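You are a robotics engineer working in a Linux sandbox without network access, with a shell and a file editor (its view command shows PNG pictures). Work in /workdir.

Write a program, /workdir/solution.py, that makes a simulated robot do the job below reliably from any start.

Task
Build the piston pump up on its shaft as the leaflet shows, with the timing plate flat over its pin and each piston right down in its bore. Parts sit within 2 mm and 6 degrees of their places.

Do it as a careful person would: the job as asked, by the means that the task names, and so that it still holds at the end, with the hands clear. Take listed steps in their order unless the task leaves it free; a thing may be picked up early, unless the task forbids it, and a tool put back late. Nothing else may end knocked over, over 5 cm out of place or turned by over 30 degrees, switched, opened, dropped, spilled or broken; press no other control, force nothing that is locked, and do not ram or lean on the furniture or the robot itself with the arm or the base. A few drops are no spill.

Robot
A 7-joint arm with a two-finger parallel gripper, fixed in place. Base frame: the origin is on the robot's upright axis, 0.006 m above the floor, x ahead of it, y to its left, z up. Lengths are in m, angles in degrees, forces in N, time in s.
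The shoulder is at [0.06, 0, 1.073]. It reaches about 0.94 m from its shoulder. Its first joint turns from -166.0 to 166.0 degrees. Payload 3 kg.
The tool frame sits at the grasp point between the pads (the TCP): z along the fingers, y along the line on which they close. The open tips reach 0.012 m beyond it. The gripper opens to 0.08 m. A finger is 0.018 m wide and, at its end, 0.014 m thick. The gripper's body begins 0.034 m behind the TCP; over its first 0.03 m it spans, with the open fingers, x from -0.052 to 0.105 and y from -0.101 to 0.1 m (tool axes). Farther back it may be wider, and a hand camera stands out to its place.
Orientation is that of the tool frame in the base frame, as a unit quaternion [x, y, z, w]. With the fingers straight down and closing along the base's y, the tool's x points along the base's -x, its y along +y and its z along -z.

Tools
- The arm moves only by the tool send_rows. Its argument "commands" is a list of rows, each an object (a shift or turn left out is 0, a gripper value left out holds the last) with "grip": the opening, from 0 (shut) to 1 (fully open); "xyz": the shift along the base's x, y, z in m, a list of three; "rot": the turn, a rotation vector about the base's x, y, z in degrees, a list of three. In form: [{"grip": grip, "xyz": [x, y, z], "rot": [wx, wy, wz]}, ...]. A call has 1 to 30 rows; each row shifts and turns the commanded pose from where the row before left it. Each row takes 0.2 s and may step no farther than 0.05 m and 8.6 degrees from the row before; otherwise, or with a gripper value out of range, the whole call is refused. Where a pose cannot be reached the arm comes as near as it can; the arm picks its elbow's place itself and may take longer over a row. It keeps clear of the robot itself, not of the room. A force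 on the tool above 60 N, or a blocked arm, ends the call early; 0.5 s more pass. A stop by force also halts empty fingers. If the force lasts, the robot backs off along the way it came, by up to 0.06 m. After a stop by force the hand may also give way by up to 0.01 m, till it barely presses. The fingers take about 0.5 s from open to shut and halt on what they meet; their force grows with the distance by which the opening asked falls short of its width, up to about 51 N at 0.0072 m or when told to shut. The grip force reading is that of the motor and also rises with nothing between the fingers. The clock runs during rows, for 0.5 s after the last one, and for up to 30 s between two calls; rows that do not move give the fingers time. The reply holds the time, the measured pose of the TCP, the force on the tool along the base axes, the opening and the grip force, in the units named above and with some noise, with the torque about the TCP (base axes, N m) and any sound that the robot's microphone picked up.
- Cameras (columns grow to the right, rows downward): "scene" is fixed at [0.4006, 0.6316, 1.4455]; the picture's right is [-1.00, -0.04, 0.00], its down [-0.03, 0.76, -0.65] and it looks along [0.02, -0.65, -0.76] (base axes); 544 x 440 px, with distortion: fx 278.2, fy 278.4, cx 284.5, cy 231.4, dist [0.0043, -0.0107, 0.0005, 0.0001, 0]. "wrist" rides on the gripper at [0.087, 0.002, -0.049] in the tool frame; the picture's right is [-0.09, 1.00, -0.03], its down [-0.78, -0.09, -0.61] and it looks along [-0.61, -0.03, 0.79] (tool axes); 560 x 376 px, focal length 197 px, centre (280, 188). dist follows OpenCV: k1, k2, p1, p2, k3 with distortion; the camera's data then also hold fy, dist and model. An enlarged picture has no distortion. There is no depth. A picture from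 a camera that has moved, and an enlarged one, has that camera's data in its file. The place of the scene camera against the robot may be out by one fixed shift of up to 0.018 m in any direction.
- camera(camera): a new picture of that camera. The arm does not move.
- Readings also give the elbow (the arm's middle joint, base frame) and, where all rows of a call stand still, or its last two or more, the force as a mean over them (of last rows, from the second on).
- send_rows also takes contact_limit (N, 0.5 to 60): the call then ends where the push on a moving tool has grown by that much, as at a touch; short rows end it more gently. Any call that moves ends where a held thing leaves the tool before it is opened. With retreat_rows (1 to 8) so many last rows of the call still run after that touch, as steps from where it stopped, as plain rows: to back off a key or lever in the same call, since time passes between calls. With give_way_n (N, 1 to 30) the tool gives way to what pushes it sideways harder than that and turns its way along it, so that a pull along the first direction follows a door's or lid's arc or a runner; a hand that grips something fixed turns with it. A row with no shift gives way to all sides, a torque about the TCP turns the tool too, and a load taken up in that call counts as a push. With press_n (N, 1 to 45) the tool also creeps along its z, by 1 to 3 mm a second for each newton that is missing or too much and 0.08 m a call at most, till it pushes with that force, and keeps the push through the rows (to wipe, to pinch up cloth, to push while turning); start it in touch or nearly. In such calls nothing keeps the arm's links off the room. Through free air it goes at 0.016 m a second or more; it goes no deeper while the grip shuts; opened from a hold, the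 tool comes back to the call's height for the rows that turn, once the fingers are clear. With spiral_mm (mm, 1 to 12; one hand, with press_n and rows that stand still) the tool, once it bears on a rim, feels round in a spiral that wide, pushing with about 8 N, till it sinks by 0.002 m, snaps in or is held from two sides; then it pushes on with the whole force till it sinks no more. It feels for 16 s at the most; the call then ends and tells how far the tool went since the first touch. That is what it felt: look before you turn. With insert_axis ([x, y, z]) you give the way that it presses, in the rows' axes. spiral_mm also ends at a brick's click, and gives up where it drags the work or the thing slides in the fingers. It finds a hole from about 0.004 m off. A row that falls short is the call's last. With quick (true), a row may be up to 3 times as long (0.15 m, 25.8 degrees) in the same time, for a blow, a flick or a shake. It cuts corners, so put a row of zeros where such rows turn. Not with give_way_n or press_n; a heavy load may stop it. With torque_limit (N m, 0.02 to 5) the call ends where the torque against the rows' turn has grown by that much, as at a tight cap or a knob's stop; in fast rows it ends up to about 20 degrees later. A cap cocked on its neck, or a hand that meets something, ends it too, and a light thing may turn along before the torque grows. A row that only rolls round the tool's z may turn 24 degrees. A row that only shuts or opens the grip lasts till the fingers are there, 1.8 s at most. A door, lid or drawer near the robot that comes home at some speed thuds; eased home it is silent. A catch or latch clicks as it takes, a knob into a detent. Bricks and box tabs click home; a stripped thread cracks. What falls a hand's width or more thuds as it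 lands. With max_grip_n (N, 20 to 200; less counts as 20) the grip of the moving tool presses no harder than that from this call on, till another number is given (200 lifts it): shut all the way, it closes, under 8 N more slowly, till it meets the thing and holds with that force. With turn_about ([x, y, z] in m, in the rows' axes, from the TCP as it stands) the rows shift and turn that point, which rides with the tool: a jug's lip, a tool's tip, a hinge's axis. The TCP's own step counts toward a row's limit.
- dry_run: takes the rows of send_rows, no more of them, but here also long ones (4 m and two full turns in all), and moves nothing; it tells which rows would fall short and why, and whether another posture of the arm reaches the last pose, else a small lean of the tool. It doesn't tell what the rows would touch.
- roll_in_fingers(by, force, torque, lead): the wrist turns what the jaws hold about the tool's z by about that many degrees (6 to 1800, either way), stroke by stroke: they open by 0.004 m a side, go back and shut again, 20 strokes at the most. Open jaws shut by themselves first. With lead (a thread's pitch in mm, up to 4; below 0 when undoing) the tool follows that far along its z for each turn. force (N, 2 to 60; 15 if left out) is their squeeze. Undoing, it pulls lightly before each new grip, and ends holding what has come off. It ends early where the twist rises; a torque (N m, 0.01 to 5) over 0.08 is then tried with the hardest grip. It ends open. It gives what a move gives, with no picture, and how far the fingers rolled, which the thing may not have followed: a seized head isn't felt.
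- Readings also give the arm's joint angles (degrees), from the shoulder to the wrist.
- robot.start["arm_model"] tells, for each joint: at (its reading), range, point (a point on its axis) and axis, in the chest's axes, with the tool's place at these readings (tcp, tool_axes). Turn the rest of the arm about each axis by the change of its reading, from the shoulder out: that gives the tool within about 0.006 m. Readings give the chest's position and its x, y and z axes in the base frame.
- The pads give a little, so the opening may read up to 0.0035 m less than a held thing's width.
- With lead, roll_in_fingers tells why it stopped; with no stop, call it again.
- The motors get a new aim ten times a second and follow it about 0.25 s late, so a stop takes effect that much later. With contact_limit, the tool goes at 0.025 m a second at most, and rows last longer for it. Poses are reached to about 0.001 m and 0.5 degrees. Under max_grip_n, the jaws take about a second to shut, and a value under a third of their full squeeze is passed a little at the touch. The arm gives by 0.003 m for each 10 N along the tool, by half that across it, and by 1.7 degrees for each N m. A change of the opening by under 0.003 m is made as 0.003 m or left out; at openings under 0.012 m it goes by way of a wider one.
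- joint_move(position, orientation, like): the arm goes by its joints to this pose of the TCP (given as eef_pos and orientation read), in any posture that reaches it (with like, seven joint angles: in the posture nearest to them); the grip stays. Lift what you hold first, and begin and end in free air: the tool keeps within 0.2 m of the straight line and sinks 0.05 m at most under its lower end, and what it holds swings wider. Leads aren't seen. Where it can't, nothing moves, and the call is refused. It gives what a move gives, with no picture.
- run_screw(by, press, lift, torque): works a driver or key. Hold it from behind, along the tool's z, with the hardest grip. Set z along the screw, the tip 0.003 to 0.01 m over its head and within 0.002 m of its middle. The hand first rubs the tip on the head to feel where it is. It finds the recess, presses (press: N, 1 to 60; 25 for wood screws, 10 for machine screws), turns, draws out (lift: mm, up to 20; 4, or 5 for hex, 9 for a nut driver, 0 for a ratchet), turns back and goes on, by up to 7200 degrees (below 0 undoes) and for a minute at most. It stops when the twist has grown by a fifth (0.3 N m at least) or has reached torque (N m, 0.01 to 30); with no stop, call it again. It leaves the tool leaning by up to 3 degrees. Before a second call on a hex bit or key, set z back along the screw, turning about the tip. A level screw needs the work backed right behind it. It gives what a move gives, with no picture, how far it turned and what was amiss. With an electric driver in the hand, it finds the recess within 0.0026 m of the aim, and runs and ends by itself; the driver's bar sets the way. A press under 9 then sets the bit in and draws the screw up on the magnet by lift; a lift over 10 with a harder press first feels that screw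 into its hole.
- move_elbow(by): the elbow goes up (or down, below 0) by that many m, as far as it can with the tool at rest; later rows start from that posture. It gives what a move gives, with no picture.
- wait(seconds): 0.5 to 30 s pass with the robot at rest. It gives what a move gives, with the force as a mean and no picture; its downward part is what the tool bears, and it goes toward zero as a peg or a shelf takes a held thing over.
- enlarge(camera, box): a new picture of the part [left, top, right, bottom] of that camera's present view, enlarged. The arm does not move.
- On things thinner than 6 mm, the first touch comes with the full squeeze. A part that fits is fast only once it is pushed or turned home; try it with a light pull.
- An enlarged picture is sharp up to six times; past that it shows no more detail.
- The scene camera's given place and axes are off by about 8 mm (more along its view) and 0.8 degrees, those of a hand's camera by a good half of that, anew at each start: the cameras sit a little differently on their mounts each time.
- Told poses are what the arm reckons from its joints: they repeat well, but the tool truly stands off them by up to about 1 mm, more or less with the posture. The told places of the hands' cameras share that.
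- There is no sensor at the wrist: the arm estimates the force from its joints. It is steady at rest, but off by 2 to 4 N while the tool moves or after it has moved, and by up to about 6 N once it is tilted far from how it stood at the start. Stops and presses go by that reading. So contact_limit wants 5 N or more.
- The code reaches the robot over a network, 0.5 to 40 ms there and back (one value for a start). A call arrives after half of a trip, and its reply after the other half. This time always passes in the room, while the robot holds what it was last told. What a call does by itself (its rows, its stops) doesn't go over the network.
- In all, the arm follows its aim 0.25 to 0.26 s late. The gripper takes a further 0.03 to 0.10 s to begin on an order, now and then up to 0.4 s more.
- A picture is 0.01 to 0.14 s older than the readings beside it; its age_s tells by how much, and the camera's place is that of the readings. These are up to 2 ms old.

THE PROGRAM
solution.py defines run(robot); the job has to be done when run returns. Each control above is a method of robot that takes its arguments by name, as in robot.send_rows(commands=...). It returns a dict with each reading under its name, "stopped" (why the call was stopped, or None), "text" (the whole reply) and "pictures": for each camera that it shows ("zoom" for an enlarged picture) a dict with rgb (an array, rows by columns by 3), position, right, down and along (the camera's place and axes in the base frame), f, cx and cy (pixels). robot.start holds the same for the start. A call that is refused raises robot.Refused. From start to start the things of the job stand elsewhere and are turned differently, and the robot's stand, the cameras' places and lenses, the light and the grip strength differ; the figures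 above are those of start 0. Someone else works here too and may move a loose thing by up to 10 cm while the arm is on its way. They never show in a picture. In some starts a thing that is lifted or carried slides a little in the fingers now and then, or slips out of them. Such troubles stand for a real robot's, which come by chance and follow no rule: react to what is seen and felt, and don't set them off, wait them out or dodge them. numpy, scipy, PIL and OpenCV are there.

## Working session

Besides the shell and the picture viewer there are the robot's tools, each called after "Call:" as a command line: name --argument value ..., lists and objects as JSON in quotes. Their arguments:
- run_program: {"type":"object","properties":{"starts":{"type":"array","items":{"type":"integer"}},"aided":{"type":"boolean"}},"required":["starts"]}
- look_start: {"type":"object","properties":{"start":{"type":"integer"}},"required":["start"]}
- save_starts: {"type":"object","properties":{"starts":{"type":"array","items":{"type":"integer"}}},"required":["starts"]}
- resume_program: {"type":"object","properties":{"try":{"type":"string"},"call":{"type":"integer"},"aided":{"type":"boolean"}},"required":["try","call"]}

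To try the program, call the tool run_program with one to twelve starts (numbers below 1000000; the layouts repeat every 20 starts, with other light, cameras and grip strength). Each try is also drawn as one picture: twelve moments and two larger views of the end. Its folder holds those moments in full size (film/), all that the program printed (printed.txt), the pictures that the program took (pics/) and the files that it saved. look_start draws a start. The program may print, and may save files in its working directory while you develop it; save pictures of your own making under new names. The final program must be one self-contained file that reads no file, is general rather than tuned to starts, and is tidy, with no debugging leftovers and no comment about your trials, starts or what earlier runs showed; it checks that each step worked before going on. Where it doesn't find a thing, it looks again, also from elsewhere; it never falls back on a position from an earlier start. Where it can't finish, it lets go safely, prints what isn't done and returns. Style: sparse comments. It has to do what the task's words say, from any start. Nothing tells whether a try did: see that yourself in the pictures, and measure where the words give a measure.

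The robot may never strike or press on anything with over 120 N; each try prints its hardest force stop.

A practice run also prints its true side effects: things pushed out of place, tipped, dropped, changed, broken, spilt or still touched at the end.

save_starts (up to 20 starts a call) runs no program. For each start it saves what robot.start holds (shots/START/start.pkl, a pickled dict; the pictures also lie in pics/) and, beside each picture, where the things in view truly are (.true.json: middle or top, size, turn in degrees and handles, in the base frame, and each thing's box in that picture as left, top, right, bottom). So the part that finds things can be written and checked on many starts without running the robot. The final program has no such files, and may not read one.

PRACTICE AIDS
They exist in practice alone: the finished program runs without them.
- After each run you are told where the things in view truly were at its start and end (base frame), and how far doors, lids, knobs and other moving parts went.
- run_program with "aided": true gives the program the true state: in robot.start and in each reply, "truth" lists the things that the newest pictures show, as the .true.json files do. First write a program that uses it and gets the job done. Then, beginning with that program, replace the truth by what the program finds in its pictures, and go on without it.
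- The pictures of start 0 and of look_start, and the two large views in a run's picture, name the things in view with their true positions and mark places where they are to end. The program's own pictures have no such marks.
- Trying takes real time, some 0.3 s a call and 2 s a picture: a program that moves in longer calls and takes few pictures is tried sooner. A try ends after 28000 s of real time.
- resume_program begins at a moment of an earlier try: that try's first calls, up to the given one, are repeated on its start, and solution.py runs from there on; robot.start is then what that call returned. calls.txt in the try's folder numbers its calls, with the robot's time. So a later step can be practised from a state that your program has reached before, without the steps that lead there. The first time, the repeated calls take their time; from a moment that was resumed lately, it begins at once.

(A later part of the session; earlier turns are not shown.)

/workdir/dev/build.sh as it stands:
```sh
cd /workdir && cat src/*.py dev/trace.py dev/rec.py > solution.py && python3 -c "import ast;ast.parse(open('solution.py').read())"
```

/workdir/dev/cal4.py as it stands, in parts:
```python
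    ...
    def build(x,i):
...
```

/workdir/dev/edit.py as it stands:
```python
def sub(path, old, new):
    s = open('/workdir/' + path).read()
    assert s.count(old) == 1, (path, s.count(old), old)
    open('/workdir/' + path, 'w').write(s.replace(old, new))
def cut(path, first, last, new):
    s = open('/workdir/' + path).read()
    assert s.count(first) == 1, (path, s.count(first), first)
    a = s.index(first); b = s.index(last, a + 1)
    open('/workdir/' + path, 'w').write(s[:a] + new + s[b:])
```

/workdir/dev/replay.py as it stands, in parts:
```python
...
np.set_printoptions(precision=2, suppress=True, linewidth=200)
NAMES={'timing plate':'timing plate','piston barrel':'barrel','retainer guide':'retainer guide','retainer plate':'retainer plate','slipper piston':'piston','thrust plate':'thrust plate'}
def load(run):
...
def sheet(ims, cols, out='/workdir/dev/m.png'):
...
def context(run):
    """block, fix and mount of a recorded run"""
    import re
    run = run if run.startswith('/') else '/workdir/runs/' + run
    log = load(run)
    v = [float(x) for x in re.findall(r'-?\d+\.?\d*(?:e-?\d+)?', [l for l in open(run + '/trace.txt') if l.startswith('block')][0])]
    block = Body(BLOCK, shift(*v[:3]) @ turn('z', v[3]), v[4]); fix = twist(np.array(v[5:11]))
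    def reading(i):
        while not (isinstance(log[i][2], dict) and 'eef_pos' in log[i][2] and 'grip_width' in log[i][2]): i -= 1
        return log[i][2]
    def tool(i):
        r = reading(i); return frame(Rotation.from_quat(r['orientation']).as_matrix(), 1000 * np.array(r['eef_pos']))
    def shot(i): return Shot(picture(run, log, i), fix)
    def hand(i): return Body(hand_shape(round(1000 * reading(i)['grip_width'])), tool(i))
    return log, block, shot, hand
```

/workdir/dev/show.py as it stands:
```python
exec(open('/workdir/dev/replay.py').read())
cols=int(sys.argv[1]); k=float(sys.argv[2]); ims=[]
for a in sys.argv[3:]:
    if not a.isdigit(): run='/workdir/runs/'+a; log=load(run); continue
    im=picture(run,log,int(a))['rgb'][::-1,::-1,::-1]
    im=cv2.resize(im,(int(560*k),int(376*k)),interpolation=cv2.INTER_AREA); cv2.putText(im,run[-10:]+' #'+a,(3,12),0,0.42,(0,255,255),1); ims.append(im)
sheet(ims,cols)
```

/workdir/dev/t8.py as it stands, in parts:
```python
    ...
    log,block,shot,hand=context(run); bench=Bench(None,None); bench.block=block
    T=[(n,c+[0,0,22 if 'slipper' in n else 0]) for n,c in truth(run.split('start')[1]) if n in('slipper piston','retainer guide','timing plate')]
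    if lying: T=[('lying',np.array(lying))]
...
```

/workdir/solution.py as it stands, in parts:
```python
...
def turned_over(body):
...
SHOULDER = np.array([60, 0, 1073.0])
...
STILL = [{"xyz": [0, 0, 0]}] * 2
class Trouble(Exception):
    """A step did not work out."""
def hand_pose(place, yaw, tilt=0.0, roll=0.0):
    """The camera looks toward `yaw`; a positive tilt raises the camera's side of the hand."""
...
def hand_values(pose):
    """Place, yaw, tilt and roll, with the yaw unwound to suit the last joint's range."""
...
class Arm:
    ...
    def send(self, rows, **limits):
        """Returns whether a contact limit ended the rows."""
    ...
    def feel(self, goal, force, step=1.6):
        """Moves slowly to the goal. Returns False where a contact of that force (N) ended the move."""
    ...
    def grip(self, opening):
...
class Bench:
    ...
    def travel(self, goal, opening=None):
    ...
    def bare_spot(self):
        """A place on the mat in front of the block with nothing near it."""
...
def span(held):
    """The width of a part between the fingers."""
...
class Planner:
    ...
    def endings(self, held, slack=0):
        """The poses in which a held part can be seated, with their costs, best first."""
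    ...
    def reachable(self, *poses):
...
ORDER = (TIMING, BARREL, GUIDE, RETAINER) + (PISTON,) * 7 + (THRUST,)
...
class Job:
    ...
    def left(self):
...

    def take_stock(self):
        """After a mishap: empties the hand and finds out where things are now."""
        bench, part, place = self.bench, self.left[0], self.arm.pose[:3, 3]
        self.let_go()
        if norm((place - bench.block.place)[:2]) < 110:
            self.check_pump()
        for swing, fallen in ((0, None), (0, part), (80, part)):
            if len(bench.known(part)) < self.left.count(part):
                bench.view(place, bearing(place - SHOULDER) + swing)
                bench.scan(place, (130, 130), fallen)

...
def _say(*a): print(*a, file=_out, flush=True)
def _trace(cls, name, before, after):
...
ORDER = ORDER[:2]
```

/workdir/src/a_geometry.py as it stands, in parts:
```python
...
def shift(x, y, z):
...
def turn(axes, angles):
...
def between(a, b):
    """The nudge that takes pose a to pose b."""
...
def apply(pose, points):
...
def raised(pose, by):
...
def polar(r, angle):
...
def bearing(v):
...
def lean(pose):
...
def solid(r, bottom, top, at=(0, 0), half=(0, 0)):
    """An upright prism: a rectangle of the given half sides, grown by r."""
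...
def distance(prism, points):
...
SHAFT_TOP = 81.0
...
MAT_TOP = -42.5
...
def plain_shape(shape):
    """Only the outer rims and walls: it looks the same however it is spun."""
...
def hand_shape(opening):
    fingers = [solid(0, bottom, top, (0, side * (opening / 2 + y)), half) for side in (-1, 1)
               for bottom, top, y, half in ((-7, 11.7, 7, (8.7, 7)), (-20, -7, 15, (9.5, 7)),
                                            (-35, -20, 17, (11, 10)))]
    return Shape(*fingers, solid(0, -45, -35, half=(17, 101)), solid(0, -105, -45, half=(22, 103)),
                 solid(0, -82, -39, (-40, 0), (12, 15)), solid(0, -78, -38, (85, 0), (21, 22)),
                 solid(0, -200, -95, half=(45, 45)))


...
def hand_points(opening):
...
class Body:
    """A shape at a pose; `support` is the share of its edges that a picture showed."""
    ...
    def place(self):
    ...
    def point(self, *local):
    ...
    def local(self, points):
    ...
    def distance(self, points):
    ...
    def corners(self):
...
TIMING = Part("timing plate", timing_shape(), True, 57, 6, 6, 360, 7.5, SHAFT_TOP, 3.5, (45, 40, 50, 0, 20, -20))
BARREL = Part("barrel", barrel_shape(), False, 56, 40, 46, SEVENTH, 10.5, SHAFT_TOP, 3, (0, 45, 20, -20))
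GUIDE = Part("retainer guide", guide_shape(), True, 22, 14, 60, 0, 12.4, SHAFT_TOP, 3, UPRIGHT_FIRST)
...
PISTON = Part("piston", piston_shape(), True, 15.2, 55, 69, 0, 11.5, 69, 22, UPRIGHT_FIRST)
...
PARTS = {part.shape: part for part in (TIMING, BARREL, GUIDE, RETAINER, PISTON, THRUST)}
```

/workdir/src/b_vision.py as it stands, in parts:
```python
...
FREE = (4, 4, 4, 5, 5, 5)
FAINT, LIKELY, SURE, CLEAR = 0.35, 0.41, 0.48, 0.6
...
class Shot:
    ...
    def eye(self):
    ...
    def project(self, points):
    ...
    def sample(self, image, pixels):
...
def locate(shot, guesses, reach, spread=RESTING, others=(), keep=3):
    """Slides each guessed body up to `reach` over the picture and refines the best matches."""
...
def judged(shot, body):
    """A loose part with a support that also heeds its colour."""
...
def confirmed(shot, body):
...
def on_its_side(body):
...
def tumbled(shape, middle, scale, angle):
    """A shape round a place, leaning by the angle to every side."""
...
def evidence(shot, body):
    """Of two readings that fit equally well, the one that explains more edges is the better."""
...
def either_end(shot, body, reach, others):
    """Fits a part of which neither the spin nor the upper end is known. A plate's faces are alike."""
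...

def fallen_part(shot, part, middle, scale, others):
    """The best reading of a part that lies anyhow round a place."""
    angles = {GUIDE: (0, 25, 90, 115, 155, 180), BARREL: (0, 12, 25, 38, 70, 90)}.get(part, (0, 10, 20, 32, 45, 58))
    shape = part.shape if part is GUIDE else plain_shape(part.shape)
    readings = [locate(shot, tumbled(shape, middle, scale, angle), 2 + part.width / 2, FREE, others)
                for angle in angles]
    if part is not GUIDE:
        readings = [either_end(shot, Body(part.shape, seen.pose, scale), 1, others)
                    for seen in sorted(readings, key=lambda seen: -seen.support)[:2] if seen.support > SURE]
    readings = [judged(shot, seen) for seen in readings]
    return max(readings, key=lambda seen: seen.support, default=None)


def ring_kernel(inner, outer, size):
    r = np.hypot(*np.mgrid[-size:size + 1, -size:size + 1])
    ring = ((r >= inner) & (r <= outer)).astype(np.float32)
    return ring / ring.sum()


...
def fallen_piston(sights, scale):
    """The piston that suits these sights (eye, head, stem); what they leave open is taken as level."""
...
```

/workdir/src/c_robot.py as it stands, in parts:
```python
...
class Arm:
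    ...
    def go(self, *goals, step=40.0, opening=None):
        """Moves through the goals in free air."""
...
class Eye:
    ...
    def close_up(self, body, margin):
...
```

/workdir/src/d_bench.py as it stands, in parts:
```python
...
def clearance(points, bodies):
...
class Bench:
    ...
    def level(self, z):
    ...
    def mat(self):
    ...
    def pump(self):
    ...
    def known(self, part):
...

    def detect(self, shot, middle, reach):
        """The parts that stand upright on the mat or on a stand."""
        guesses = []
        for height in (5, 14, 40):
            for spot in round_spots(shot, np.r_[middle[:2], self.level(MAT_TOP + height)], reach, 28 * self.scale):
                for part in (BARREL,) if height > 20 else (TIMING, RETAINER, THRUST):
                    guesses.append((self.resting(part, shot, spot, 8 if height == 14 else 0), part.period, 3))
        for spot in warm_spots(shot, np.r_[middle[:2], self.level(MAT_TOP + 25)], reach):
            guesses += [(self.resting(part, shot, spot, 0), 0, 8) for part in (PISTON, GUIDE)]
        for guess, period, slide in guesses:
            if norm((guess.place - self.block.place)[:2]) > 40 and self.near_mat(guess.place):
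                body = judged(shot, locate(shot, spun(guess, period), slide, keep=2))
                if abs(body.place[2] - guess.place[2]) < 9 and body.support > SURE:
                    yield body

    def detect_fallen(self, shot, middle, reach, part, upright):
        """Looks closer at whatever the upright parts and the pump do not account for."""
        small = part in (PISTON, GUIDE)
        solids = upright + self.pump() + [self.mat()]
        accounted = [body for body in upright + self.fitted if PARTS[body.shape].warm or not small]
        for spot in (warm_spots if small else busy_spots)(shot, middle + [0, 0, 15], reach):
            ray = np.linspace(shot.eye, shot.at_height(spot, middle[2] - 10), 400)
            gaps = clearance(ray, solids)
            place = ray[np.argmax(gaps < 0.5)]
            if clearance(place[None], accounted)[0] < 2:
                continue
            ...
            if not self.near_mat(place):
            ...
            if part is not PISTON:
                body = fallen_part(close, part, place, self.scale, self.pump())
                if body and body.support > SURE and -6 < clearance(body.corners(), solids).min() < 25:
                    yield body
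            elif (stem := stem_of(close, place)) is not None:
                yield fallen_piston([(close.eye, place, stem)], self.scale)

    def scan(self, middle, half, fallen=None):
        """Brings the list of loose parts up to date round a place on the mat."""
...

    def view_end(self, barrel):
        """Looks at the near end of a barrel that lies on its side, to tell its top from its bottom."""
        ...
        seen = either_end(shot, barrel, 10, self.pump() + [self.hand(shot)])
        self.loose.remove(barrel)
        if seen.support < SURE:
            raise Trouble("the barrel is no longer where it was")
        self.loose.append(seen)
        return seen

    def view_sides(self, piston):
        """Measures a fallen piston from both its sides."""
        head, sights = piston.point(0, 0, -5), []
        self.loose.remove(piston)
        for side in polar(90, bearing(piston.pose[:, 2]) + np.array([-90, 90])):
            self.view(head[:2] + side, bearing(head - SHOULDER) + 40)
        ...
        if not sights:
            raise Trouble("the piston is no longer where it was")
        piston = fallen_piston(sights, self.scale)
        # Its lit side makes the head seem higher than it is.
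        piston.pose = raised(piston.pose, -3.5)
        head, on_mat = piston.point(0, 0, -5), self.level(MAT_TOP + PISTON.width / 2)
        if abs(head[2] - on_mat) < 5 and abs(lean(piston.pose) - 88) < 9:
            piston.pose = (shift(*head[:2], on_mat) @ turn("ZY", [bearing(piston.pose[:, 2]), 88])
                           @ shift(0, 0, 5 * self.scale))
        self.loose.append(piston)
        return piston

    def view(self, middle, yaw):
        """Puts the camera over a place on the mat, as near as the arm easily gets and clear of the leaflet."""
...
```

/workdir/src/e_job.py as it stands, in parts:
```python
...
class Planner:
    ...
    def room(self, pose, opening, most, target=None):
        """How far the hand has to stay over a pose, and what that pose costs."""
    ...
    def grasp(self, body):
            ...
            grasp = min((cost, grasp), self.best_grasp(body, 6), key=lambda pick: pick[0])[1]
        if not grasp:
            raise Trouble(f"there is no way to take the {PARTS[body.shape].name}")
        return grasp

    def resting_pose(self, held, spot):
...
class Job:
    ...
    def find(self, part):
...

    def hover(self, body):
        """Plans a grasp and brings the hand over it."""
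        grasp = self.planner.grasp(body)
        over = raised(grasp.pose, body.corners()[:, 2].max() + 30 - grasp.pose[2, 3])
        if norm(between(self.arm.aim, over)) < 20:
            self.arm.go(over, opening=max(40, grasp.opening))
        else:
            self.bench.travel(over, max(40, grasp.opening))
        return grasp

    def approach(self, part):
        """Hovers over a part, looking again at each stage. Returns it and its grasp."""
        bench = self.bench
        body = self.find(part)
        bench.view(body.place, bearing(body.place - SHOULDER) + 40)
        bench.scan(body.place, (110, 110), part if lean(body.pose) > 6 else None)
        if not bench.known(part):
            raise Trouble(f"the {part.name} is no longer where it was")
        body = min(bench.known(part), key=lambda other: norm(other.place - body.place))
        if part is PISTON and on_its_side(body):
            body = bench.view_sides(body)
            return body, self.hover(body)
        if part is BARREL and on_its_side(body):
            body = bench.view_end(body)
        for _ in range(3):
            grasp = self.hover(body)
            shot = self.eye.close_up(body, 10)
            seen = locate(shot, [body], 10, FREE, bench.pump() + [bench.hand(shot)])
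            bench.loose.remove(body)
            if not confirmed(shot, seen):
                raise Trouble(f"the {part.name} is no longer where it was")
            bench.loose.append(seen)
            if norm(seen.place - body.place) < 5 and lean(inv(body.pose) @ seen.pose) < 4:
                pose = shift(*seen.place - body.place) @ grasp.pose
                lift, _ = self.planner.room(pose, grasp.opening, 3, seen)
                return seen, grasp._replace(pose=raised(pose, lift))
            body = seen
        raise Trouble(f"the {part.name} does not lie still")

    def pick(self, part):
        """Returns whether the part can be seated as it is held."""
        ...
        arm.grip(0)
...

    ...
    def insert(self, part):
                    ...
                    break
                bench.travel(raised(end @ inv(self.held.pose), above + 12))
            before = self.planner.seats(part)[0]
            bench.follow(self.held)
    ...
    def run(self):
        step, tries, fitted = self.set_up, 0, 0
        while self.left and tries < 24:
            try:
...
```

```bash
cd /workdir && cat > dev/t6.py <<'E'
exec(open('/workdir/dev/replay.py').read())
log,block,shot,hand=context('025_start54')
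c=np.array([549,354,774.])
b=Body(BARREL.shape,shift(*c)@turn('ZY',[-20,90])@shift(0,0,20*block.scale),block.scale)
h=hand(42); P=hand_points(66); p=apply(h.pose,P)
for n,o in (('barrel',b),('block',block)):
    d=o.distance(p); print(n,d.min(),P[d.argmin()])
print('shaft top in tool',h.local(block.point(0,0,81)),'barrel corners',[h.local(b.point(-28,0,z)) for z in (0,-40)], log[42][2]['grip_width'], log[42][2]['moment'],log[40][2]['moment'],log[42][2]['joint angles'] if 'joint angles' in log[42][2] else '')
print(log[41][2]['text'][:600]); print([(i,log[i][0][:3]) for i in range(39,46)])
E
python3 dev/t6.py; python3 dev/show.py 2 0.9 025_start54 39 63
```

```text
barrel 7.383991113228565 [ -8.7 -33.   11.7]
block 9.628592189933329 [ -22.   -61.8 -105. ]
shaft top in tool [ -35.28  -61.49 -112.22] barrel corners [array([ -8.96,  -0.14, -12.88]), array([20.65, -0.59,  9.89])] 0.066 [-0.11, -0.1, -0.06] [-0.13, 0.05, 0.21] [25.7, 47.0, 2.7, 89.9, 26.6, 72.0, 33.9]
time: 157.1
eef_pos: [0.552, 0.3528, 0.7955]
orientation: [0.169, 0.932, 0.055, -0.317]
wrist_force: [1.1, 0.6, -2.7]
moment: [-0.12, 0.09, 0.1]
grip_width: 0.066
grasp_force: 0.2
joint angles: [25.7, 46.9, 2.7, 90.1, 26.5, 72.0, 33.6]
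elbow: [0.3171, 0.1281, 1.2291]
joints allow a turn about the tool's z of: [90.0, -280.0]
chest position: [-0.0001, -0.0, 1.0732]
chest axes: [[1.0, 0.0, 0.0], [0.0, 1.0, 0.0], [0.0, 0.0, 1.0]]
stopped in row 19: the force on the tool changed by as much as was asked; the commanded pose now lies on the row's line, as far along as the tool got
[(39, 'enl'), (40, 'sen'), (41, 'sen'), (42, 'sen'), (43, 'sen'), (44, 'sen'), (45, 'sen')]
```

View /workdir/dev/m.png

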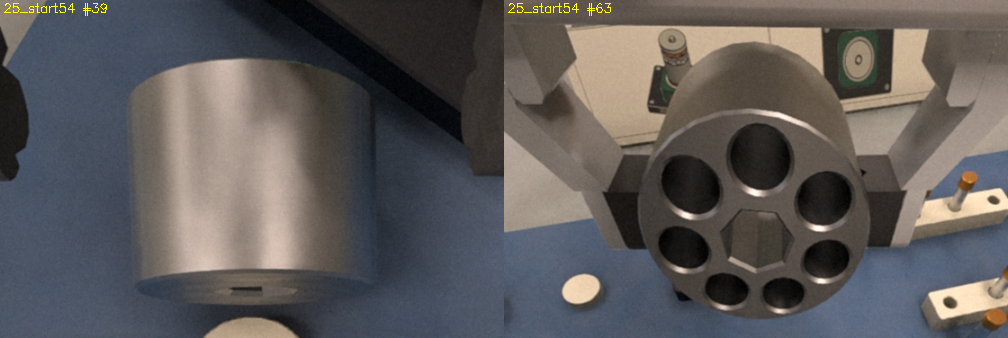

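```bash
cd /workdir && python3 - <<'E'
exec(open('dev/edit.py').read())
sub('src/a_geometry.py',"solid(0, -200, -95, half=(45, 45)))","solid(0, -200, -95, (0, -22), (45, 68)))")
E
cat > dev/stage.py <<'E'


# ---- practice only: leaves parts in awkward poses to exercise the recovery
def _stage():
    insert, resting, todo, flip, rng = Job.insert, Planner.resting_pose, {}, [], []
    def staged(self, part):
        bench, arm = self.bench, self.arm
        if not rng:
            rng.append(np.random.default_rng(int(10 * bench.block.place.sum()) + SEED)); r = rng[0]
            for i, p in enumerate(ORDER):
                modes = MODES.get(p.name[:4] if p is not GUIDE else 'guid', [None])
                todo[i] = modes[int(r.integers(len(modes)))]
        r, mode = rng[0], todo.pop(len(bench.fitted), None)
        ends = [e for _, e in self.planner.endings(self.held, 1.5)[:5] if self.planner.reachable(e @ inv(self.held.pose))] if mode else []
        if not ends: return insert(self, part)
        above = (part.entry + part.height - part.top) * bench.scale + 4
        pose = ends[0] @ inv(self.held.pose)
        if mode == 'near':
            off = polar(r.uniform(2, 10 if r.random() < .2 else 95), bearing(arm.aim[:3, 3] - bench.block.place) + r.uniform(-25, 25))
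            bench.travel(shift(*off, above + 25) @ pose)
        elif mode == 'thread':
            pose = ends[0] @ turn('z', r.choice([-1, 1]) * r.uniform(12, 25)) @ inv(self.held.pose)
            bench.travel(raised(pose, above + 4)); arm.feel(raised(pose, above - 12), 10)
        else:
            spot = bench.bare_spot(); v = hand_values(arm.aim)
            bench.travel(hand_pose(spot + [0, 0, 62], bearing(spot - SHOULDER) + r.uniform(80, 150), 72))
            if mode == 'over': flip.append(1)
        arm.grip(span(self.held) + 5); arm.send(STILL * 2)
        raise Trouble('STAGED %s %s' % (mode, part.name))
    def rest(self, held, spot):
        if flip and abs(held.pose[2, 2]) < 0.8:
            flip.clear(); _say('STAGED inverted'); held = turned_over(held)
            held = Body(held.shape, held.pose, held.scale)
        return resting(self, held, spot)
    Job.insert, Planner.resting_pose = staged, rest
_stage()
def _truth(self, b, r, *a):
    part, seen = self.left[0], {}
    name = {'barrel': 'piston barrel', 'piston': 'slipper piston'}.get(part.name, part.name)
    for _, _, rep in self.arm.robot.log[b:]:
        t = rep.get('truth') if isinstance(rep, dict) else None
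        for x in (t if isinstance(t, list) else sum(t.values(), [])) if t else []:
            if x['name'] == name and (part is not PISTON or x['tilt'] > 3): seen[tuple(np.round(np.array(x['centre']) * 100))] = x
    _say('   TRUE', *['%s(%d,%d,%d t%d b%s)' % (name[-6:], *1000 * np.array(x['centre']), x['tilt'], self.bench.block.local(1000 * np.array(x['centre'])).round()) for x in seen.values()])
_trace(Job, 'take_stock', lambda s: len(s.arm.robot.log), lambda s, b, r: s.left and _truth(s, b, r))
print = lambda *a, _p=print, **k: _p(*a, **k) if k or str(a[0]).startswith('Not') else None
E
cat > dev/mkstage.sh <<'E'
cd /workdir; sh dev/build.sh; echo "SEED = $1; MODES = $2" >> solution.py; cat dev/stage.py >> solution.py; [ -n "$3" ] && echo "ORDER = ORDER[:$3]" >> solution.py; python3 -c "import solution"
E
cat > dev/st.sh <<'E'
for r in "$@"; do echo "== $r"; grep "TROUBLE\|PUT DOWN\|STAGED\|FITTED\|TRUE" $r/trace.txt | sed -e 's/ \[[-0-9. ]*\]$//' -e 's/TROUBLE //' -e 's/the hand met something.*/MET/' -e 's/the .* is no longer where it was/GONE/' -e 's/there is no way.*/NOWAY/' -e 's/^#[0-9]* FITTED /F/' -e 's/PUT DOWN/put/' -e 's/  */ /g' -e 's/\.//g' -e 's/([0-9,-]* t/(t/g' | awk '/TRUE/{if($0==last)next; last=$0} /STAGED [nsto]/{printf "\n"} {printf "%s; ", $0}' | cut -c1-${W:-260}; done
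E
sh dev/mkstage.sh 0 "{'timi':['near','near','thread'],'barr':['over','over','near','thread'],'guid':['over','over','side','near'],'reta':['near','near','thread']}" 4
```

```text
(no output)
```

Call:
run_program --starts '[40,43,44,53]' --aided true

```text
start 40: the program ran to its end; ended at 1178 s after 1367 calls; force stops 0; side effects: pp barrel on the floor; picture: runs/026_start40/film.png
truly, at the start (base frame, m): timing plate middle [0.578, 0.42, 0.753], turned -11.0 degrees; piston barrel middle [0.396, 0.44, 0.761], turned -86.0 degrees; retainer guide middle [0.352, 0.391, 0.749], turned 32.0 degrees; retainer plate middle [0.516, 0.495, 0.752], turned -40.0 degrees; thrust plate middle [0.843, 0.007, 0.753], turned -51.0 degrees; slipper piston middle [0.717, 0.171, 0.768], turned -141.0 degrees; slipper piston middle [0.788, 0.172, 0.768], turned -51.0 degrees; slipper piston middle [0.792, 0.136, 0.768], turned -75.0 degrees; slipper piston middle [0.837, 0.07, 0.768], turned 5.0 degrees; slipper piston middle [0.682, 0.123, 0.768], turned -31.0 degrees; slipper piston middle [0.73, 0.076, 0.768], turned -59.0 degrees; slipper piston middle [0.787, 0.055, 0.768], turned -122.0 degrees
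truly, at the end (base frame, m): timing plate middle [0.697, 0.318, 0.785], turned 129.0 degrees; retainer plate middle [0.516, 0.495, 0.752], turned -40.0 degrees; thrust plate middle [0.843, 0.007, 0.753], turned -51.0 degrees; slipper piston middle [0.717, 0.171, 0.768], turned -141.0 degrees; slipper piston middle [0.788, 0.172, 0.768], turned -51.0 degrees; slipper piston middle [0.792, 0.136, 0.768], turned -75.0 degrees; slipper piston middle [0.837, 0.07, 0.768], turned 5.0 degrees; slipper piston middle [0.682, 0.123, 0.768], turned -31.0 degrees; slipper piston middle [0.73, 0.076, 0.768], turned -59.0 degrees; slipper piston middle [0.787, 0.055, 0.768], turned -122.0 degrees; piston pump board middle [0.631, 0.264, 0.748], turned -51.0 degrees; port block middle [0.697, 0.318, 0.801], turned -51.0 degrees
Not fitted: barrel, retainer guide, retainer plate

start 43: the program ran to its end; ended at 321 s after 232 calls; force stops 0; side effects: none; picture: runs/026_start43/film.png
truly, at the start (base frame, m): timing plate middle [0.432, 0.375, 0.761], turned 3.0 degrees; piston barrel middle [0.487, 0.169, 0.77], turned 29.0 degrees; retainer guide middle [0.422, 0.122, 0.757], turned 65.0 degrees; retainer plate middle [0.353, 0.435, 0.76], turned -26.0 degrees; thrust plate middle [0.795, 0.034, 0.762], turned -2.0 degrees; slipper piston middle [0.665, 0.204, 0.777], turned -37.0 degrees; slipper piston middle [0.701, 0.177, 0.777], turned -37.0 degrees; slipper piston middle [0.737, 0.149, 0.777], turned -37.0 degrees; slipper piston middle [0.696, 0.096, 0.777], turned 53.0 degrees; slipper piston middle [0.629, 0.095, 0.777], turned -93.0 degrees; slipper piston middle [0.657, 0.039, 0.777], turned 108.0 degrees; slipper piston middle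 [0.689, 0.006, 0.777], turned 144.0 degrees
truly, at the end (base frame, m): timing plate middle [0.575, 0.301, 0.795], turned -37.0 degrees; piston barrel middle [0.575, 0.301, 0.818], turned 14.0 degrees; retainer guide middle [0.575, 0.301, 0.844], turned 85.0 degrees; retainer plate middle [0.575, 0.301, 0.847], turned -37.0 degrees; thrust plate middle [0.795, 0.034, 0.762], turned -2.0 degrees; slipper piston middle [0.665, 0.204, 0.777], turned -37.0 degrees; slipper piston middle [0.701, 0.177, 0.777], turned -37.0 degrees; slipper piston middle [0.737, 0.149, 0.777], turned -37.0 degrees; slipper piston middle [0.696, 0.096, 0.777], turned 53.0 degrees; slipper piston middle [0.629, 0.095, 0.777], turned -93.0 degrees; slipper piston middle [0.657, 0.039, 0.777], turned 108.0 degrees; slipper piston middle [0.689, 0.006, 0.777], turned 144.0 degrees; port block middle [0.575, 0.301, 0.811], turned -37.0 degrees; piston pump board middle [0.522, 0.232, 0.756], turned -37.0 degrees; leaflet middle [0.645, 0.519, 0.875], turned -39.0 degrees

start 44: the program ran to its end; ended at 369 s after 269 calls; force stops 0; side effects: pp guide was dropped, not set down; picture: runs/026_start44/film.png
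truly, at the start (base frame, m): timing plate middle [0.365, 0.571, 0.766], turned 5.0 degrees; piston barrel middle [0.308, 0.385, 0.775], turned 62.0 degrees; retainer guide middle [0.241, 0.595, 0.762], turned 56.0 degrees; retainer plate middle [0.286, 0.626, 0.765], turned -24.0 degrees; thrust plate middle [0.741, 0.25, 0.767], turned -86.0 degrees; slipper piston middle [0.597, 0.415, 0.782], turned -35.0 degrees; slipper piston middle [0.633, 0.39, 0.782], turned -35.0 degrees; slipper piston middle [0.669, 0.364, 0.782], turned -35.0 degrees; slipper piston middle [0.737, 0.35, 0.782], turned 43.0 degrees; slipper piston middle [0.52, 0.265, 0.782], turned 1.0 degrees; slipper piston middle [0.593, 0.263, 0.782], turned -152.0 degrees; slipper piston middle [0.648, 0.199, 0.782], turned 71.0 degrees; piston pump board middle [0.458, 0.436, 0.761], turned -35.0 degrees; port block middle [0.506, 0.505, 0.815], turned -35.0 degrees
truly, at the end (base frame, m): timing plate middle [0.506, 0.504, 0.799], turned 145.0 degrees; piston barrel middle [0.506, 0.505, 0.821], turned 17.0 degrees; retainer guide middle [0.429, 0.507, 0.778], turned 102.0 degrees; retainer plate middle [0.286, 0.626, 0.765], turned -24.0 degrees; thrust plate middle [0.741, 0.25, 0.767], turned -86.0 degrees; slipper piston middle [0.597, 0.415, 0.782], turned -35.0 degrees; slipper piston middle [0.633, 0.39, 0.782], turned -35.0 degrees; slipper piston middle [0.669, 0.364, 0.782], turned -35.0 degrees; slipper piston middle [0.737, 0.35, 0.782], turned 43.0 degrees; slipper piston middle [0.52, 0.265, 0.782], turned 1.0 degrees; slipper piston middle [0.593, 0.263, 0.782], turned -152.0 degrees; slipper piston middle [0.648, 0.199, 0.782], turned 71.0 degrees; port block middle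 [0.506, 0.505, 0.815], turned -35.0 degrees; piston pump board middle [0.458, 0.436, 0.761], turned -35.0 degrees; leaflet middle [0.635, 0.702, 0.881], turned -43.0 degrees
Not fitted: retainer guide, retainer plate

start 53: the program ran to its end; ended at 367 s after 190 calls; force stops 0; side effects: none; picture: runs/026_start53/film.png
truly, at the start (base frame, m): timing plate middle [0.543, 0.442, 0.763], turned -13.0 degrees; piston barrel middle [0.41, 0.351, 0.772], turned 139.0 degrees; retainer guide middle [0.551, 0.239, 0.759], turned -90.0 degrees; retainer plate middle [0.485, 0.52, 0.762], turned -42.0 degrees; thrust plate middle [0.791, 0.015, 0.764], turned -53.0 degrees; slipper piston middle [0.717, 0.219, 0.779], turned -53.0 degrees; slipper piston middle [0.743, 0.183, 0.779], turned -53.0 degrees; slipper piston middle [0.739, 0.137, 0.779], turned 44.0 degrees; slipper piston middle [0.746, 0.106, 0.779], turned 112.0 degrees; slipper piston middle [0.581, 0.102, 0.779], turned 151.0 degrees; slipper piston middle [0.648, 0.086, 0.779], turned 55.0 degrees; slipper piston middle [0.7, -0.024, 0.779], turned -15.0 degrees; piston pump board middle [0.59, 0.283, 0.758], turned -53.0 degrees; port block middle [0.658, 0.334, 0.812], turned -53.0 degrees
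truly, at the end (base frame, m): timing plate middle [0.572, 0.323, 0.764], turned -83.0 degrees; piston barrel middle [0.41, 0.351, 0.772], turned 139.0 degrees; retainer guide middle [0.551, 0.239, 0.759], turned -90.0 degrees; retainer plate middle [0.485, 0.52, 0.762], turned -42.0 degrees; thrust plate middle [0.791, 0.015, 0.764], turned -53.0 degrees; slipper piston middle [0.717, 0.219, 0.779], turned -53.0 degrees; slipper piston middle [0.743, 0.183, 0.779], turned -53.0 degrees; slipper piston middle [0.739, 0.137, 0.779], turned 44.0 degrees; slipper piston middle [0.746, 0.106, 0.779], turned 112.0 degrees; slipper piston middle [0.581, 0.102, 0.779], turned 151.0 degrees; slipper piston middle [0.648, 0.086, 0.779], turned 55.0 degrees; slipper piston middle [0.7, -0.024, 0.779], turned -15.0 degrees; port block middle [0.658, 0.334, 0.812], turned -53.0 degrees; piston pump board middle [0.59, 0.283, 0.758], turned -53.0 degrees; leaflet middle [0.831, 0.454, 0.877], turned -56.0 degrees
Not fitted: timing plate, barrel, retainer guide, retainer plate
```

```bash
cd /workdir && sh dev/st.sh runs/026_*
```

```text
== runs/026_start40

#54 STAGED near timing plate;  TRUE plate(t167 b[-137 -23 -32]); F1; 
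#104 STAGED near barrel; F1;  TRUE barrel(t90 b[ 852 -985 -786]) barrel(t90 b[ 1217 -1160 -786]) barrel(t90 b[ 1497 -1294 -786]) barrel(t90 b[ 1830 -1453 -786]) barrel(t90 b[ 1838 -1457 -786]); #274 GONE;  TRUE barrel(t90 b[ 1838 -1457 -786]); #421 GONE; #574 
== runs/026_start43

#55 STAGED near timing plate;  TRUE plate(t0 b[-111 -77 -40]); F1; 
#103 STAGED thread barrel; F2;  TRUE guide(t0 b[ -13 -237 -36]); 
#129 STAGED near retainer guide;  TRUE guide(t0 b[ 3 -163 -36]); F3; 
#177 STAGED thread retainer plate;  TRUE plate(t0 b[ 1 0 55]); #194 put; F4; 
== runs/026_start44

#54 STAGED near timing plate;  TRUE plate(t180 b[-180 18 -39]); F1; 
#102 STAGED thread barrel;  TRUE barrel(t2 b[ 1 1 58]); #119 put; F2; 
#170 STAGED near retainer guide;  TRUE guide(t0 b[-67 -44 -18]); #181 NOWAY; #189 NOWAY; #197 NOWAY; #205 NOWAY; #213 NOWAY; #221 NOWAY; #229 NOWAY; #237 NOWAY; #245 NOWAY; #253 NOWAY; #261 NOWAY; 
== runs/026_start53

#54 STAGED near timing plate;  TRUE plate(t20 b[-44 -78 -29]); #67 GONE; #79 GONE; #91 GONE; #103 GONE; #115 GONE; #128 GONE;  TRUE plate(t20 b[-44 -77 -29]); #140 GONE;  TRUE plate(t20 b[-44 -78 -29]); #152 GONE; #164 GONE; #176 GONE; #188 GONE; 
```

```bash
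cd /workdir && cat > dev/t7.py <<'E'
exec(open('/workdir/dev/replay.py').read())
import re
ims=[]
for run in ('026_start44','026_start40'):
    log,block,shot,hand=context(run)
    L=[re.match(r'#(\d+) APPROACH timi\((-?\d+),(-?\d+),(\d+) l(\d+)',l) for l in open('/workdir/runs/'+run+'/trace.txt')]
    L=[m for m in L if m]
    for m in (L[0],L[-1]):
        i=int(m[1]); s=shot(i); b=Body(TIMING.shape,shift(*[int(m[k])+.5 for k in (2,3,4)]),block.scale)
        b=fallen_part(s,TIMING,b.point(0,0,-3),block.scale,[]); print(run,i,b.support,lean(b.pose))
        x,y=np.meshgrid(np.linspace(-30,30,400),np.linspace(30,-30,400))
        im=s.sample(s.rgb,s.project(apply(b.pose,b.scale*np.dstack([x,y,0*x])))).astype(np.uint8)[:,:,::-1].copy(); cv2.putText(im,run+' %d'%i,(3,12),0,.42,(0,255,255),1); ims.append(im)
sheet(ims,4)
E
python3 dev/t7.py; sed -n '/STAGED/,+8p' runs/026_start53/trace.txt | cut -c1-140 | tail -5;  sed -n '/STAGED near ret/,+8p' runs/026_start44/trace.txt | cut -c1-140 | tail -5
```

```text
026_start44 45 0.8169781267363047 0.34992052479506097
026_start44 67 0.759415269952093 0.9850647755339853
026_start40 45 0.7947584068389999 0.17514633896134338
026_start40 70 0.8139328771806328 12.994935025850502
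#67 TROUBLE the timing plate is no longer where it was [568. 321. 800. 190.  45.   0.]
#71   follow [ 0.01  0.03 -0.  ] sup 1.00
#72   inspect timi [ -6.67  -1.21  20.1    2.    12.14 149.83] sup 0.00
   TRUE  plate(572,323,764 t20 b[-44. -78. -29.])
#79 TROUBLE the timing plate is no longer where it was [568. 321. 800. 191.  45.   0.]
   TRUE  guide(429,507,778 t0 b[-67. -44. -18.])
#181 TROUBLE there is no way to take the retainer guide [435. 468. 964.  94.  10.  -0.]
#185   follow [-0.02 -0.27  0.01] sup 1.00 [-0.25 -0.38] 0.1 sup 0.78
#186   inspect barr [ 0.01  0.05  0.13 -0.11  0.23  0.02] sup 0.79
#187   inspect guid [-2.02  0.25 -5.74 12.63  3.26 -7.69] sup 0.00
```

View /workdir/dev/m.png

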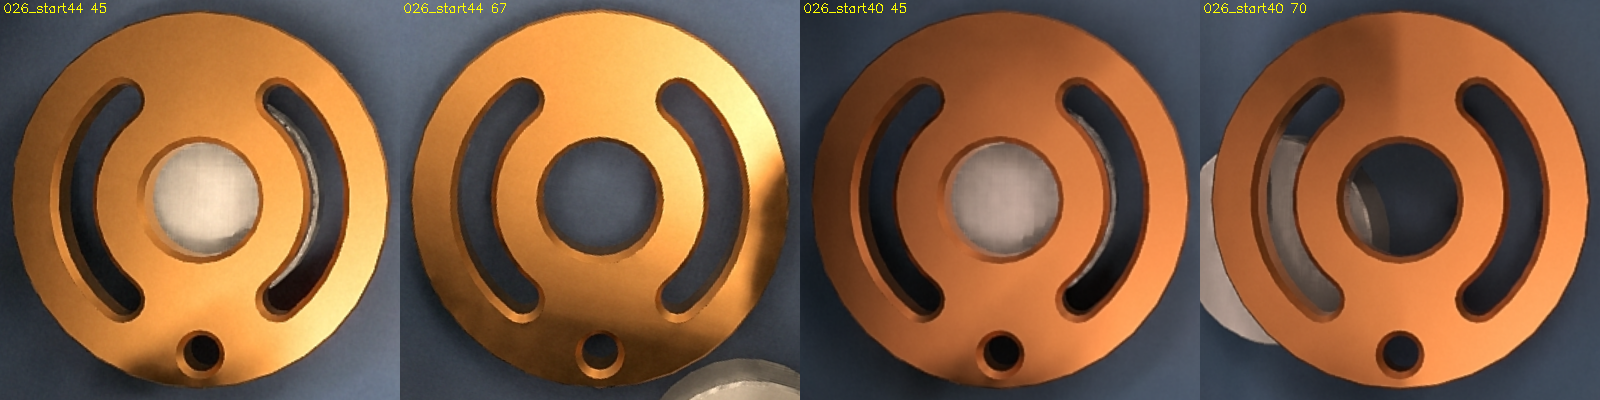

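```bash
cd /workdir && cat >> dev/edit.py <<'E'
A,B,C,D,E='src/a_geometry.py','src/b_vision.py','src/c_robot.py','src/d_bench.py','src/e_job.py'
def swap(p,a,b,new):
    s=open(p).read(); i=s.index(a); j=s.index(b,i); open(p,'w').write(s[:i]+new+s[j:])
E
python3 - <<'X'
exec(open('dev/edit.py').read())
swap(B,'def fallen_part(','def ring_kernel(','''def readings(shot, part, middle, scale, others):
    """Fits of a part that lies anyhow round a place."""
    angles = {GUIDE: (0, 25, 90, 115, 155, 180), BARREL: (0, 12, 25, 38, 70, 90)}.get(part, (0, 10, 20, 32, 45, 58))
    shape = part.shape if part is GUIDE else plain_shape(part.shape)
    fits = [locate(shot, tumbled(shape, middle, scale, angle), 2 + part.width / 2, FREE, others) for angle in angles]
    if part is GUIDE:
        return fits
    return [either_end(shot, Body(part.shape, fit.pose, scale), 1, others)
            for fit in sorted(fits, key=lambda fit: -fit.support)[:2] if fit.support > SURE]


def likeliest(shot, fits):
    return max((fit for fit in fits if judged(shot, fit).support > SURE),
               key=lambda fit: evidence(shot, fit), default=None)


''')
sub(D,'''                body = fallen_part(close, part, place, self.scale, self.pump())
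                if body and body.support > SURE and -6 < clearance(body.corners(), solids).min() < 25:
                    yield body
''','''                fits = readings(close, part, place, self.scale, self.pump())
                if body := likeliest(close, filter(self.plausible, fits)):
                    yield body
''')
sub(D,'''    def detect(self, shot''','''    def plausible(self, body):
        """A part neither floats nor lies inside something."""
        return -8 < clearance(body.corners(), self.pump() + [self.mat()]).min() < 25

    def detect(self, shot''')
sub(D,'''    def view_end(self, barrel):''','''    def update(self, old, new):
        self.loose.remove(old)
        if not new:
            raise Trouble(f"the {PARTS[old.shape].name} is no longer where it was")
        self.loose.append(new)
        return new

    def look_closer(self, body):
        """Measures a loose part from close by; it may lie otherwise than it seemed from afar."""
        part, shot = PARTS[body.shape], self.eye.close_up(body, 10)
        others = self.pump() + [self.hand(shot)]
        seen = locate(shot, [body], 10, FREE, others)
        fits = [] if part is PISTON else readings(shot, part, body.corners().mean(0), self.scale, others)
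        best = likeliest(shot, filter(self.plausible, fits))
        if confirmed(shot, seen) and not (best and evidence(shot, best) > 1.05 * evidence(shot, seen)):
            best = seen
        return self.update(body, best)

    def view_end(self, barrel):''')
sub(D,'''        self.loose.remove(barrel)
        if seen.support < SURE:
            raise Trouble("the barrel is no longer where it was")
        self.loose.append(seen)
        return seen
''','''        return self.update(barrel, likeliest(shot, [seen]))
''')
sub(D,'''        self.loose.remove(piston)
''','')
sub(D,'''            raise Trouble("the piston is no longer where it was")
        piston = fallen_piston(sights, self.scale)
        # Its lit side makes the head seem higher than it is.
        piston.pose = raised(piston.pose, -3.5)
        head, on_mat = piston.point(0, 0, -5), self.level(MAT_TOP + PISTON.width / 2)
        if abs(head[2] - on_mat) < 5 and abs(lean(piston.pose) - 88) < 9:
            piston.pose = (shift(*head[:2], on_mat) @ turn("ZY", [bearing(piston.pose[:, 2]), 88])
                           @ shift(0, 0, 5 * self.scale))
        self.loose.append(piston)
        return piston
''','''            return self.update(piston, None)
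        seen = fallen_piston(sights, self.scale)
        # Its lit side makes the head seem higher than it is.
        seen.pose = raised(seen.pose, -3.5)
        head, on_mat = seen.point(0, 0, -5), self.level(MAT_TOP + PISTON.width / 2)
        if abs(head[2] - on_mat) < 5 and abs(lean(seen.pose) - 88) < 9:
            seen.pose = (shift(*head[:2], on_mat) @ turn("ZY", [bearing(seen.pose[:, 2]), 88])
                         @ shift(0, 0, 5 * self.scale))
        return self.update(piston, seen)
''')
sub(E,'''        if not grasp:
            raise Trouble(f"there is no way to take the {PARTS[body.shape].name}")
        return grasp
''','''        return grasp
''')
swap(E,'    def hover(self','    def pick(self','''    def hover(self, body):
        """Plans a grasp and brings the hand over it, or just over the part if there is none."""
        grasp = self.planner.grasp(body)
        if not grasp:
            self.bench.view(body.place, bearing(body.place - SHOULDER))
            return None
        over = raised(grasp.pose, body.corners()[:, 2].max() + 30 - grasp.pose[2, 3])
        if norm(between(self.arm.aim, over)) < 20:
            self.arm.go(over, opening=max(40, grasp.opening))
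        else:
            self.bench.travel(over, max(40, grasp.opening))
        return grasp

    def approach(self, part):
        """Hovers over a part, looking again at each stage. Returns it and its grasp."""
        bench = self.bench
        body = self.find(part)
        bench.view(body.place, bearing(body.place - SHOULDER) + 40)
        bench.scan(body.place, (110, 110), part if lean(body.pose) > 6 else None)
        if not bench.known(part):
            raise Trouble(f"the {part.name} is no longer where it was")
        body = min(bench.known(part), key=lambda other: norm(other.place - body.place))
        if part is PISTON and on_its_side(body):
            body = bench.view_sides(body)
        if part is BARREL and on_its_side(body):
            body = bench.view_end(body)
        for _ in range(4):
            grasp = self.hover(body)
            seen = body if part is PISTON and on_its_side(body) else bench.look_closer(body)
            if grasp and norm(seen.place - body.place) < 5 and lean(inv(body.pose) @ seen.pose) < 4:
                pose = shift(*seen.place - body.place) @ grasp.pose
                lift, _ = self.planner.room(pose, grasp.opening, 3, seen)
                return seen, grasp._replace(pose=raised(pose, lift))
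            body = seen
        raise Trouble(f"there is no way to take the {part.name}")

''')
sub(E,'''                bench.travel(raised(end @ inv(self.held.pose), above + 12))
''','''                over = raised(end @ inv(self.held.pose), above + 12)
                clear = raised(over, SHAFT_TOP - part.entry)
                arm.go(raised(arm.aim, max(0, clear[2, 3] - arm.aim[2, 3])), clear, over)
''')
X
sh dev/mkstage.sh 1 "{'timi':['near'],'barr':['over',None],'guid':['over','side','over']}" 3; sed -i 's/tries < 24/tries < 12/' solution.py
```

```text
(no output)
```

Call:
run_program --starts '[41,42,49,14]' --aided true

```text
start 41: the program ran to its end; ended at 537 s after 370 calls; force stops 0; side effects: none; picture: runs/027_start41/film.png
truly, at the start (base frame, m): timing plate middle [0.544, 0.38, 0.764], turned -16.0 degrees; piston barrel middle [0.555, 0.119, 0.773], turned -39.0 degrees; retainer guide middle [0.474, 0.336, 0.761], turned -55.0 degrees; retainer plate middle [0.489, 0.46, 0.763], turned -45.0 degrees; thrust plate middle [0.77, -0.056, 0.765], turned -56.0 degrees; slipper piston middle [0.705, 0.15, 0.78], turned -56.0 degrees; slipper piston middle [0.663, 0.085, 0.78], turned -31.0 degrees; slipper piston middle [0.755, 0.076, 0.78], turned -56.0 degrees; slipper piston middle [0.782, -0.002, 0.78], turned 35.0 degrees; slipper piston middle [0.615, 0.075, 0.78], turned 56.0 degrees; slipper piston middle [0.684, 0.037, 0.78], turned 81.0 degrees; slipper piston middle [0.638, -0.056, 0.78], turned -158.0 degrees; piston pump board middle [0.582, 0.22, 0.76], turned -56.0 degrees; port block middle [0.653, 0.267, 0.813], turned -56.0 degrees
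truly, at the end (base frame, m): timing plate middle [0.653, 0.267, 0.797], turned 124.0 degrees; piston barrel middle [0.653, 0.267, 0.82], turned 99.0 degrees; retainer guide middle [0.652, 0.267, 0.846], turned 86.0 degrees; retainer plate middle [0.489, 0.46, 0.763], turned -45.0 degrees; thrust plate middle [0.77, -0.056, 0.765], turned -56.0 degrees; slipper piston middle [0.705, 0.15, 0.78], turned -56.0 degrees; slipper piston middle [0.663, 0.085, 0.78], turned -31.0 degrees; slipper piston middle [0.755, 0.076, 0.78], turned -56.0 degrees; slipper piston middle [0.782, -0.002, 0.78], turned 35.0 degrees; slipper piston middle [0.615, 0.075, 0.78], turned 56.0 degrees; slipper piston middle [0.684, 0.037, 0.78], turned 81.0 degrees; slipper piston middle [0.638, -0.056, 0.78], turned -158.0 degrees; port block middle [0.653, 0.267, 0.813], turned -56.0 degrees; piston pump board middle [0.582, 0.22, 0.76], turned -56.0 degrees; leaflet middle [0.796, 0.474, 0.879], turned -47.0 degrees

start 42: the program ran to its end; ended at 262 s after 267 calls; force stops 0; side effects: pp valve was dropped, not set down; picture: runs/027_start42/film.png
truly, at the start (base frame, m): timing plate middle [0.377, 0.541, 0.75], turned 1.0 degrees; piston barrel middle [0.443, 0.388, 0.759], turned -25.0 degrees; retainer guide middle [0.275, 0.436, 0.746], turned -79.0 degrees; retainer plate middle [0.299, 0.603, 0.749], turned -28.0 degrees; thrust plate middle [0.734, 0.194, 0.751], turned -10.0 degrees; slipper piston middle [0.606, 0.364, 0.766], turned -39.0 degrees; slipper piston middle [0.641, 0.335, 0.766], turned -39.0 degrees; slipper piston middle [0.714, 0.343, 0.766], turned -159.0 degrees; slipper piston middle [0.666, 0.245, 0.766], turned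 -44.0 degrees; slipper piston middle [0.567, 0.255, 0.766], turned 169.0 degrees; slipper piston middle [0.582, 0.209, 0.766], turned 178.0 degrees; slipper piston middle [0.636, 0.17, 0.766], turned 85.0 degrees
truly, at the end (base frame, m): timing plate middle [0.373, 0.561, 0.749], turned -20.0 degrees; piston barrel middle [0.443, 0.388, 0.759], turned -25.0 degrees; retainer guide middle [0.275, 0.436, 0.746], turned -79.0 degrees; retainer plate middle [0.299, 0.603, 0.749], turned -28.0 degrees; port block middle [0.518, 0.463, 0.8], turned -39.0 degrees; piston pump board middle [0.464, 0.395, 0.745], turned -39.0 degrees; leaflet middle [0.699, 0.667, 0.864], turned -26.0 degrees
Not fitted: timing plate, barrel, retainer guide

start 49: the program ran to its end; ended at 344 s after 221 calls; force stops 0; side effects: none; picture: runs/027_start49/film.png
truly, at the start (base frame, m): timing plate middle [0.607, 0.429, 0.754], turned -9.0 degrees; piston barrel middle [0.433, 0.476, 0.763], turned -33.0 degrees; retainer guide middle [0.622, 0.242, 0.75], turned -115.0 degrees; retainer plate middle [0.542, 0.505, 0.753], turned -38.0 degrees; thrust plate middle [0.886, -0.001, 0.755], turned -54.0 degrees; slipper piston middle [0.799, 0.212, 0.77], turned -49.0 degrees; slipper piston middle [0.829, 0.178, 0.77], turned -49.0 degrees; slipper piston middle [0.859, 0.143, 0.77], turned -49.0 degrees; slipper piston middle [0.889, 0.064, 0.77], turned -146.0 degrees; slipper piston middle [0.741, 0.112, 0.77], turned -146.0 degrees; slipper piston middle [0.771, 0.077, 0.77], turned -12.0 degrees; slipper piston middle [0.812, 0.007, 0.77], turned -154.0 degrees
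truly, at the end (base frame, m): timing plate middle [0.732, 0.326, 0.788], turned -49.0 degrees; piston barrel middle [0.732, 0.327, 0.811], turned 2.0 degrees; retainer guide middle [0.732, 0.326, 0.838], turned 73.0 degrees; retainer plate middle [0.542, 0.505, 0.753], turned -38.0 degrees; slipper piston middle [0.799, 0.212, 0.77], turned -49.0 degrees; slipper piston middle [0.829, 0.178, 0.77], turned -49.0 degrees; slipper piston middle [0.859, 0.143, 0.77], turned -49.0 degrees; port block middle [0.732, 0.326, 0.805], turned -49.0 degrees; piston pump board middle [0.665, 0.269, 0.749], turned -49.0 degrees; leaflet middle [0.871, 0.491, 0.868], turned -53.0 degrees

start 14: the program ran to its end; ended at 370 s after 319 calls; force stops 0; side effects: none; picture: runs/027_start14/film.png
truly, at the start (base frame, m): timing plate middle [0.515, 0.369, 0.758], turned -15.0 degrees; piston barrel middle [0.345, 0.444, 0.767], turned 13.0 degrees; retainer guide middle [0.473, 0.212, 0.755], turned 47.0 degrees; retainer plate middle [0.461, 0.446, 0.757], turned -44.0 degrees; thrust plate middle [0.734, -0.06, 0.759], turned 31.0 degrees; slipper piston middle [0.674, 0.15, 0.774], turned -55.0 degrees; slipper piston middle [0.699, 0.114, 0.774], turned -55.0 degrees; slipper piston middle [0.723, 0.079, 0.774], turned -55.0 degrees; slipper piston middle [0.772, 0.02, 0.774], turned -60.0 degrees; slipper piston middle [0.583, 0.036, 0.774], turned -171.0 degrees; slipper piston middle [0.635, 0.027, 0.774], turned 113.0 degrees; slipper piston middle [0.66, -0.009, 0.774], turned 128.0 degrees
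truly, at the end (base frame, m): timing plate middle [0.622, 0.262, 0.79], turned -55.0 degrees; piston barrel middle [0.433, 0.299, 0.774], turned 37.0 degrees; retainer plate middle [0.461, 0.446, 0.757], turned -44.0 degrees; thrust plate middle [0.734, -0.06, 0.759], turned 31.0 degrees; slipper piston middle [0.674, 0.15, 0.774], turned -55.0 degrees; slipper piston middle [0.699, 0.114, 0.774], turned -55.0 degrees; slipper piston middle [0.723, 0.079, 0.774], turned -55.0 degrees; slipper piston middle [0.772, 0.02, 0.774], turned -60.0 degrees; slipper piston middle [0.583, 0.036, 0.774], turned -171.0 degrees; slipper piston middle [0.635, 0.027, 0.774], turned 113.0 degrees; slipper piston middle [0.66, -0.009, 0.774], turned 128.0 degrees; port block middle [0.622, 0.262, 0.806], turned -55.0 degrees; piston pump board middle [0.554, 0.215, 0.754], turned -55.0 degrees
Not fitted: barrel, retainer guide
```

```bash
cd /workdir && sh dev/st.sh runs/027_*
```

```text
== runs/027_start14

#54 STAGED near timing plate;  TRUE plate(t9 b[-142 4 -34]); F1; 
#114 STAGED over barrel;  TRUE barrel(t90 b[-148 -143 -14]); #141 GONE; #220 GONE; #225 GONE; #305 GONE; #309 GONE; 
== runs/027_start41

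#54 STAGED near timing plate;  TRUE plate(t171 b[-138 6 -35]); F1; 
#108 STAGED over barrel;  TRUE barrel(t90 b[ -89 -170 -14]); #135 GONE; #162 GONE; #199 put; STAGED inverted; #234 put; F2; 
#290 STAGED side retainer guide;  TRUE guide(t90 b[ -81 -144 -31]); #338 put; F3; 
== runs/027_start42

#54 STAGED near timing plate;  TRUE plate(t13 b[-176 -15 -33]); #74 GONE; #91 GONE; #108 GONE; #124 GONE; #265 GONE; 
== runs/027_start49

#54 STAGED near timing plate; #58 the arm fell short of its goal; #61 the arm fell short of its goal;  TRUE plate(t19 b[-97 10 -30]); F1; F2; 
#146 STAGED over retainer guide;  TRUE guide(t90 b[-125 -159 -31]); #165 put; STAGED inverted; #189 put; F3; 
```

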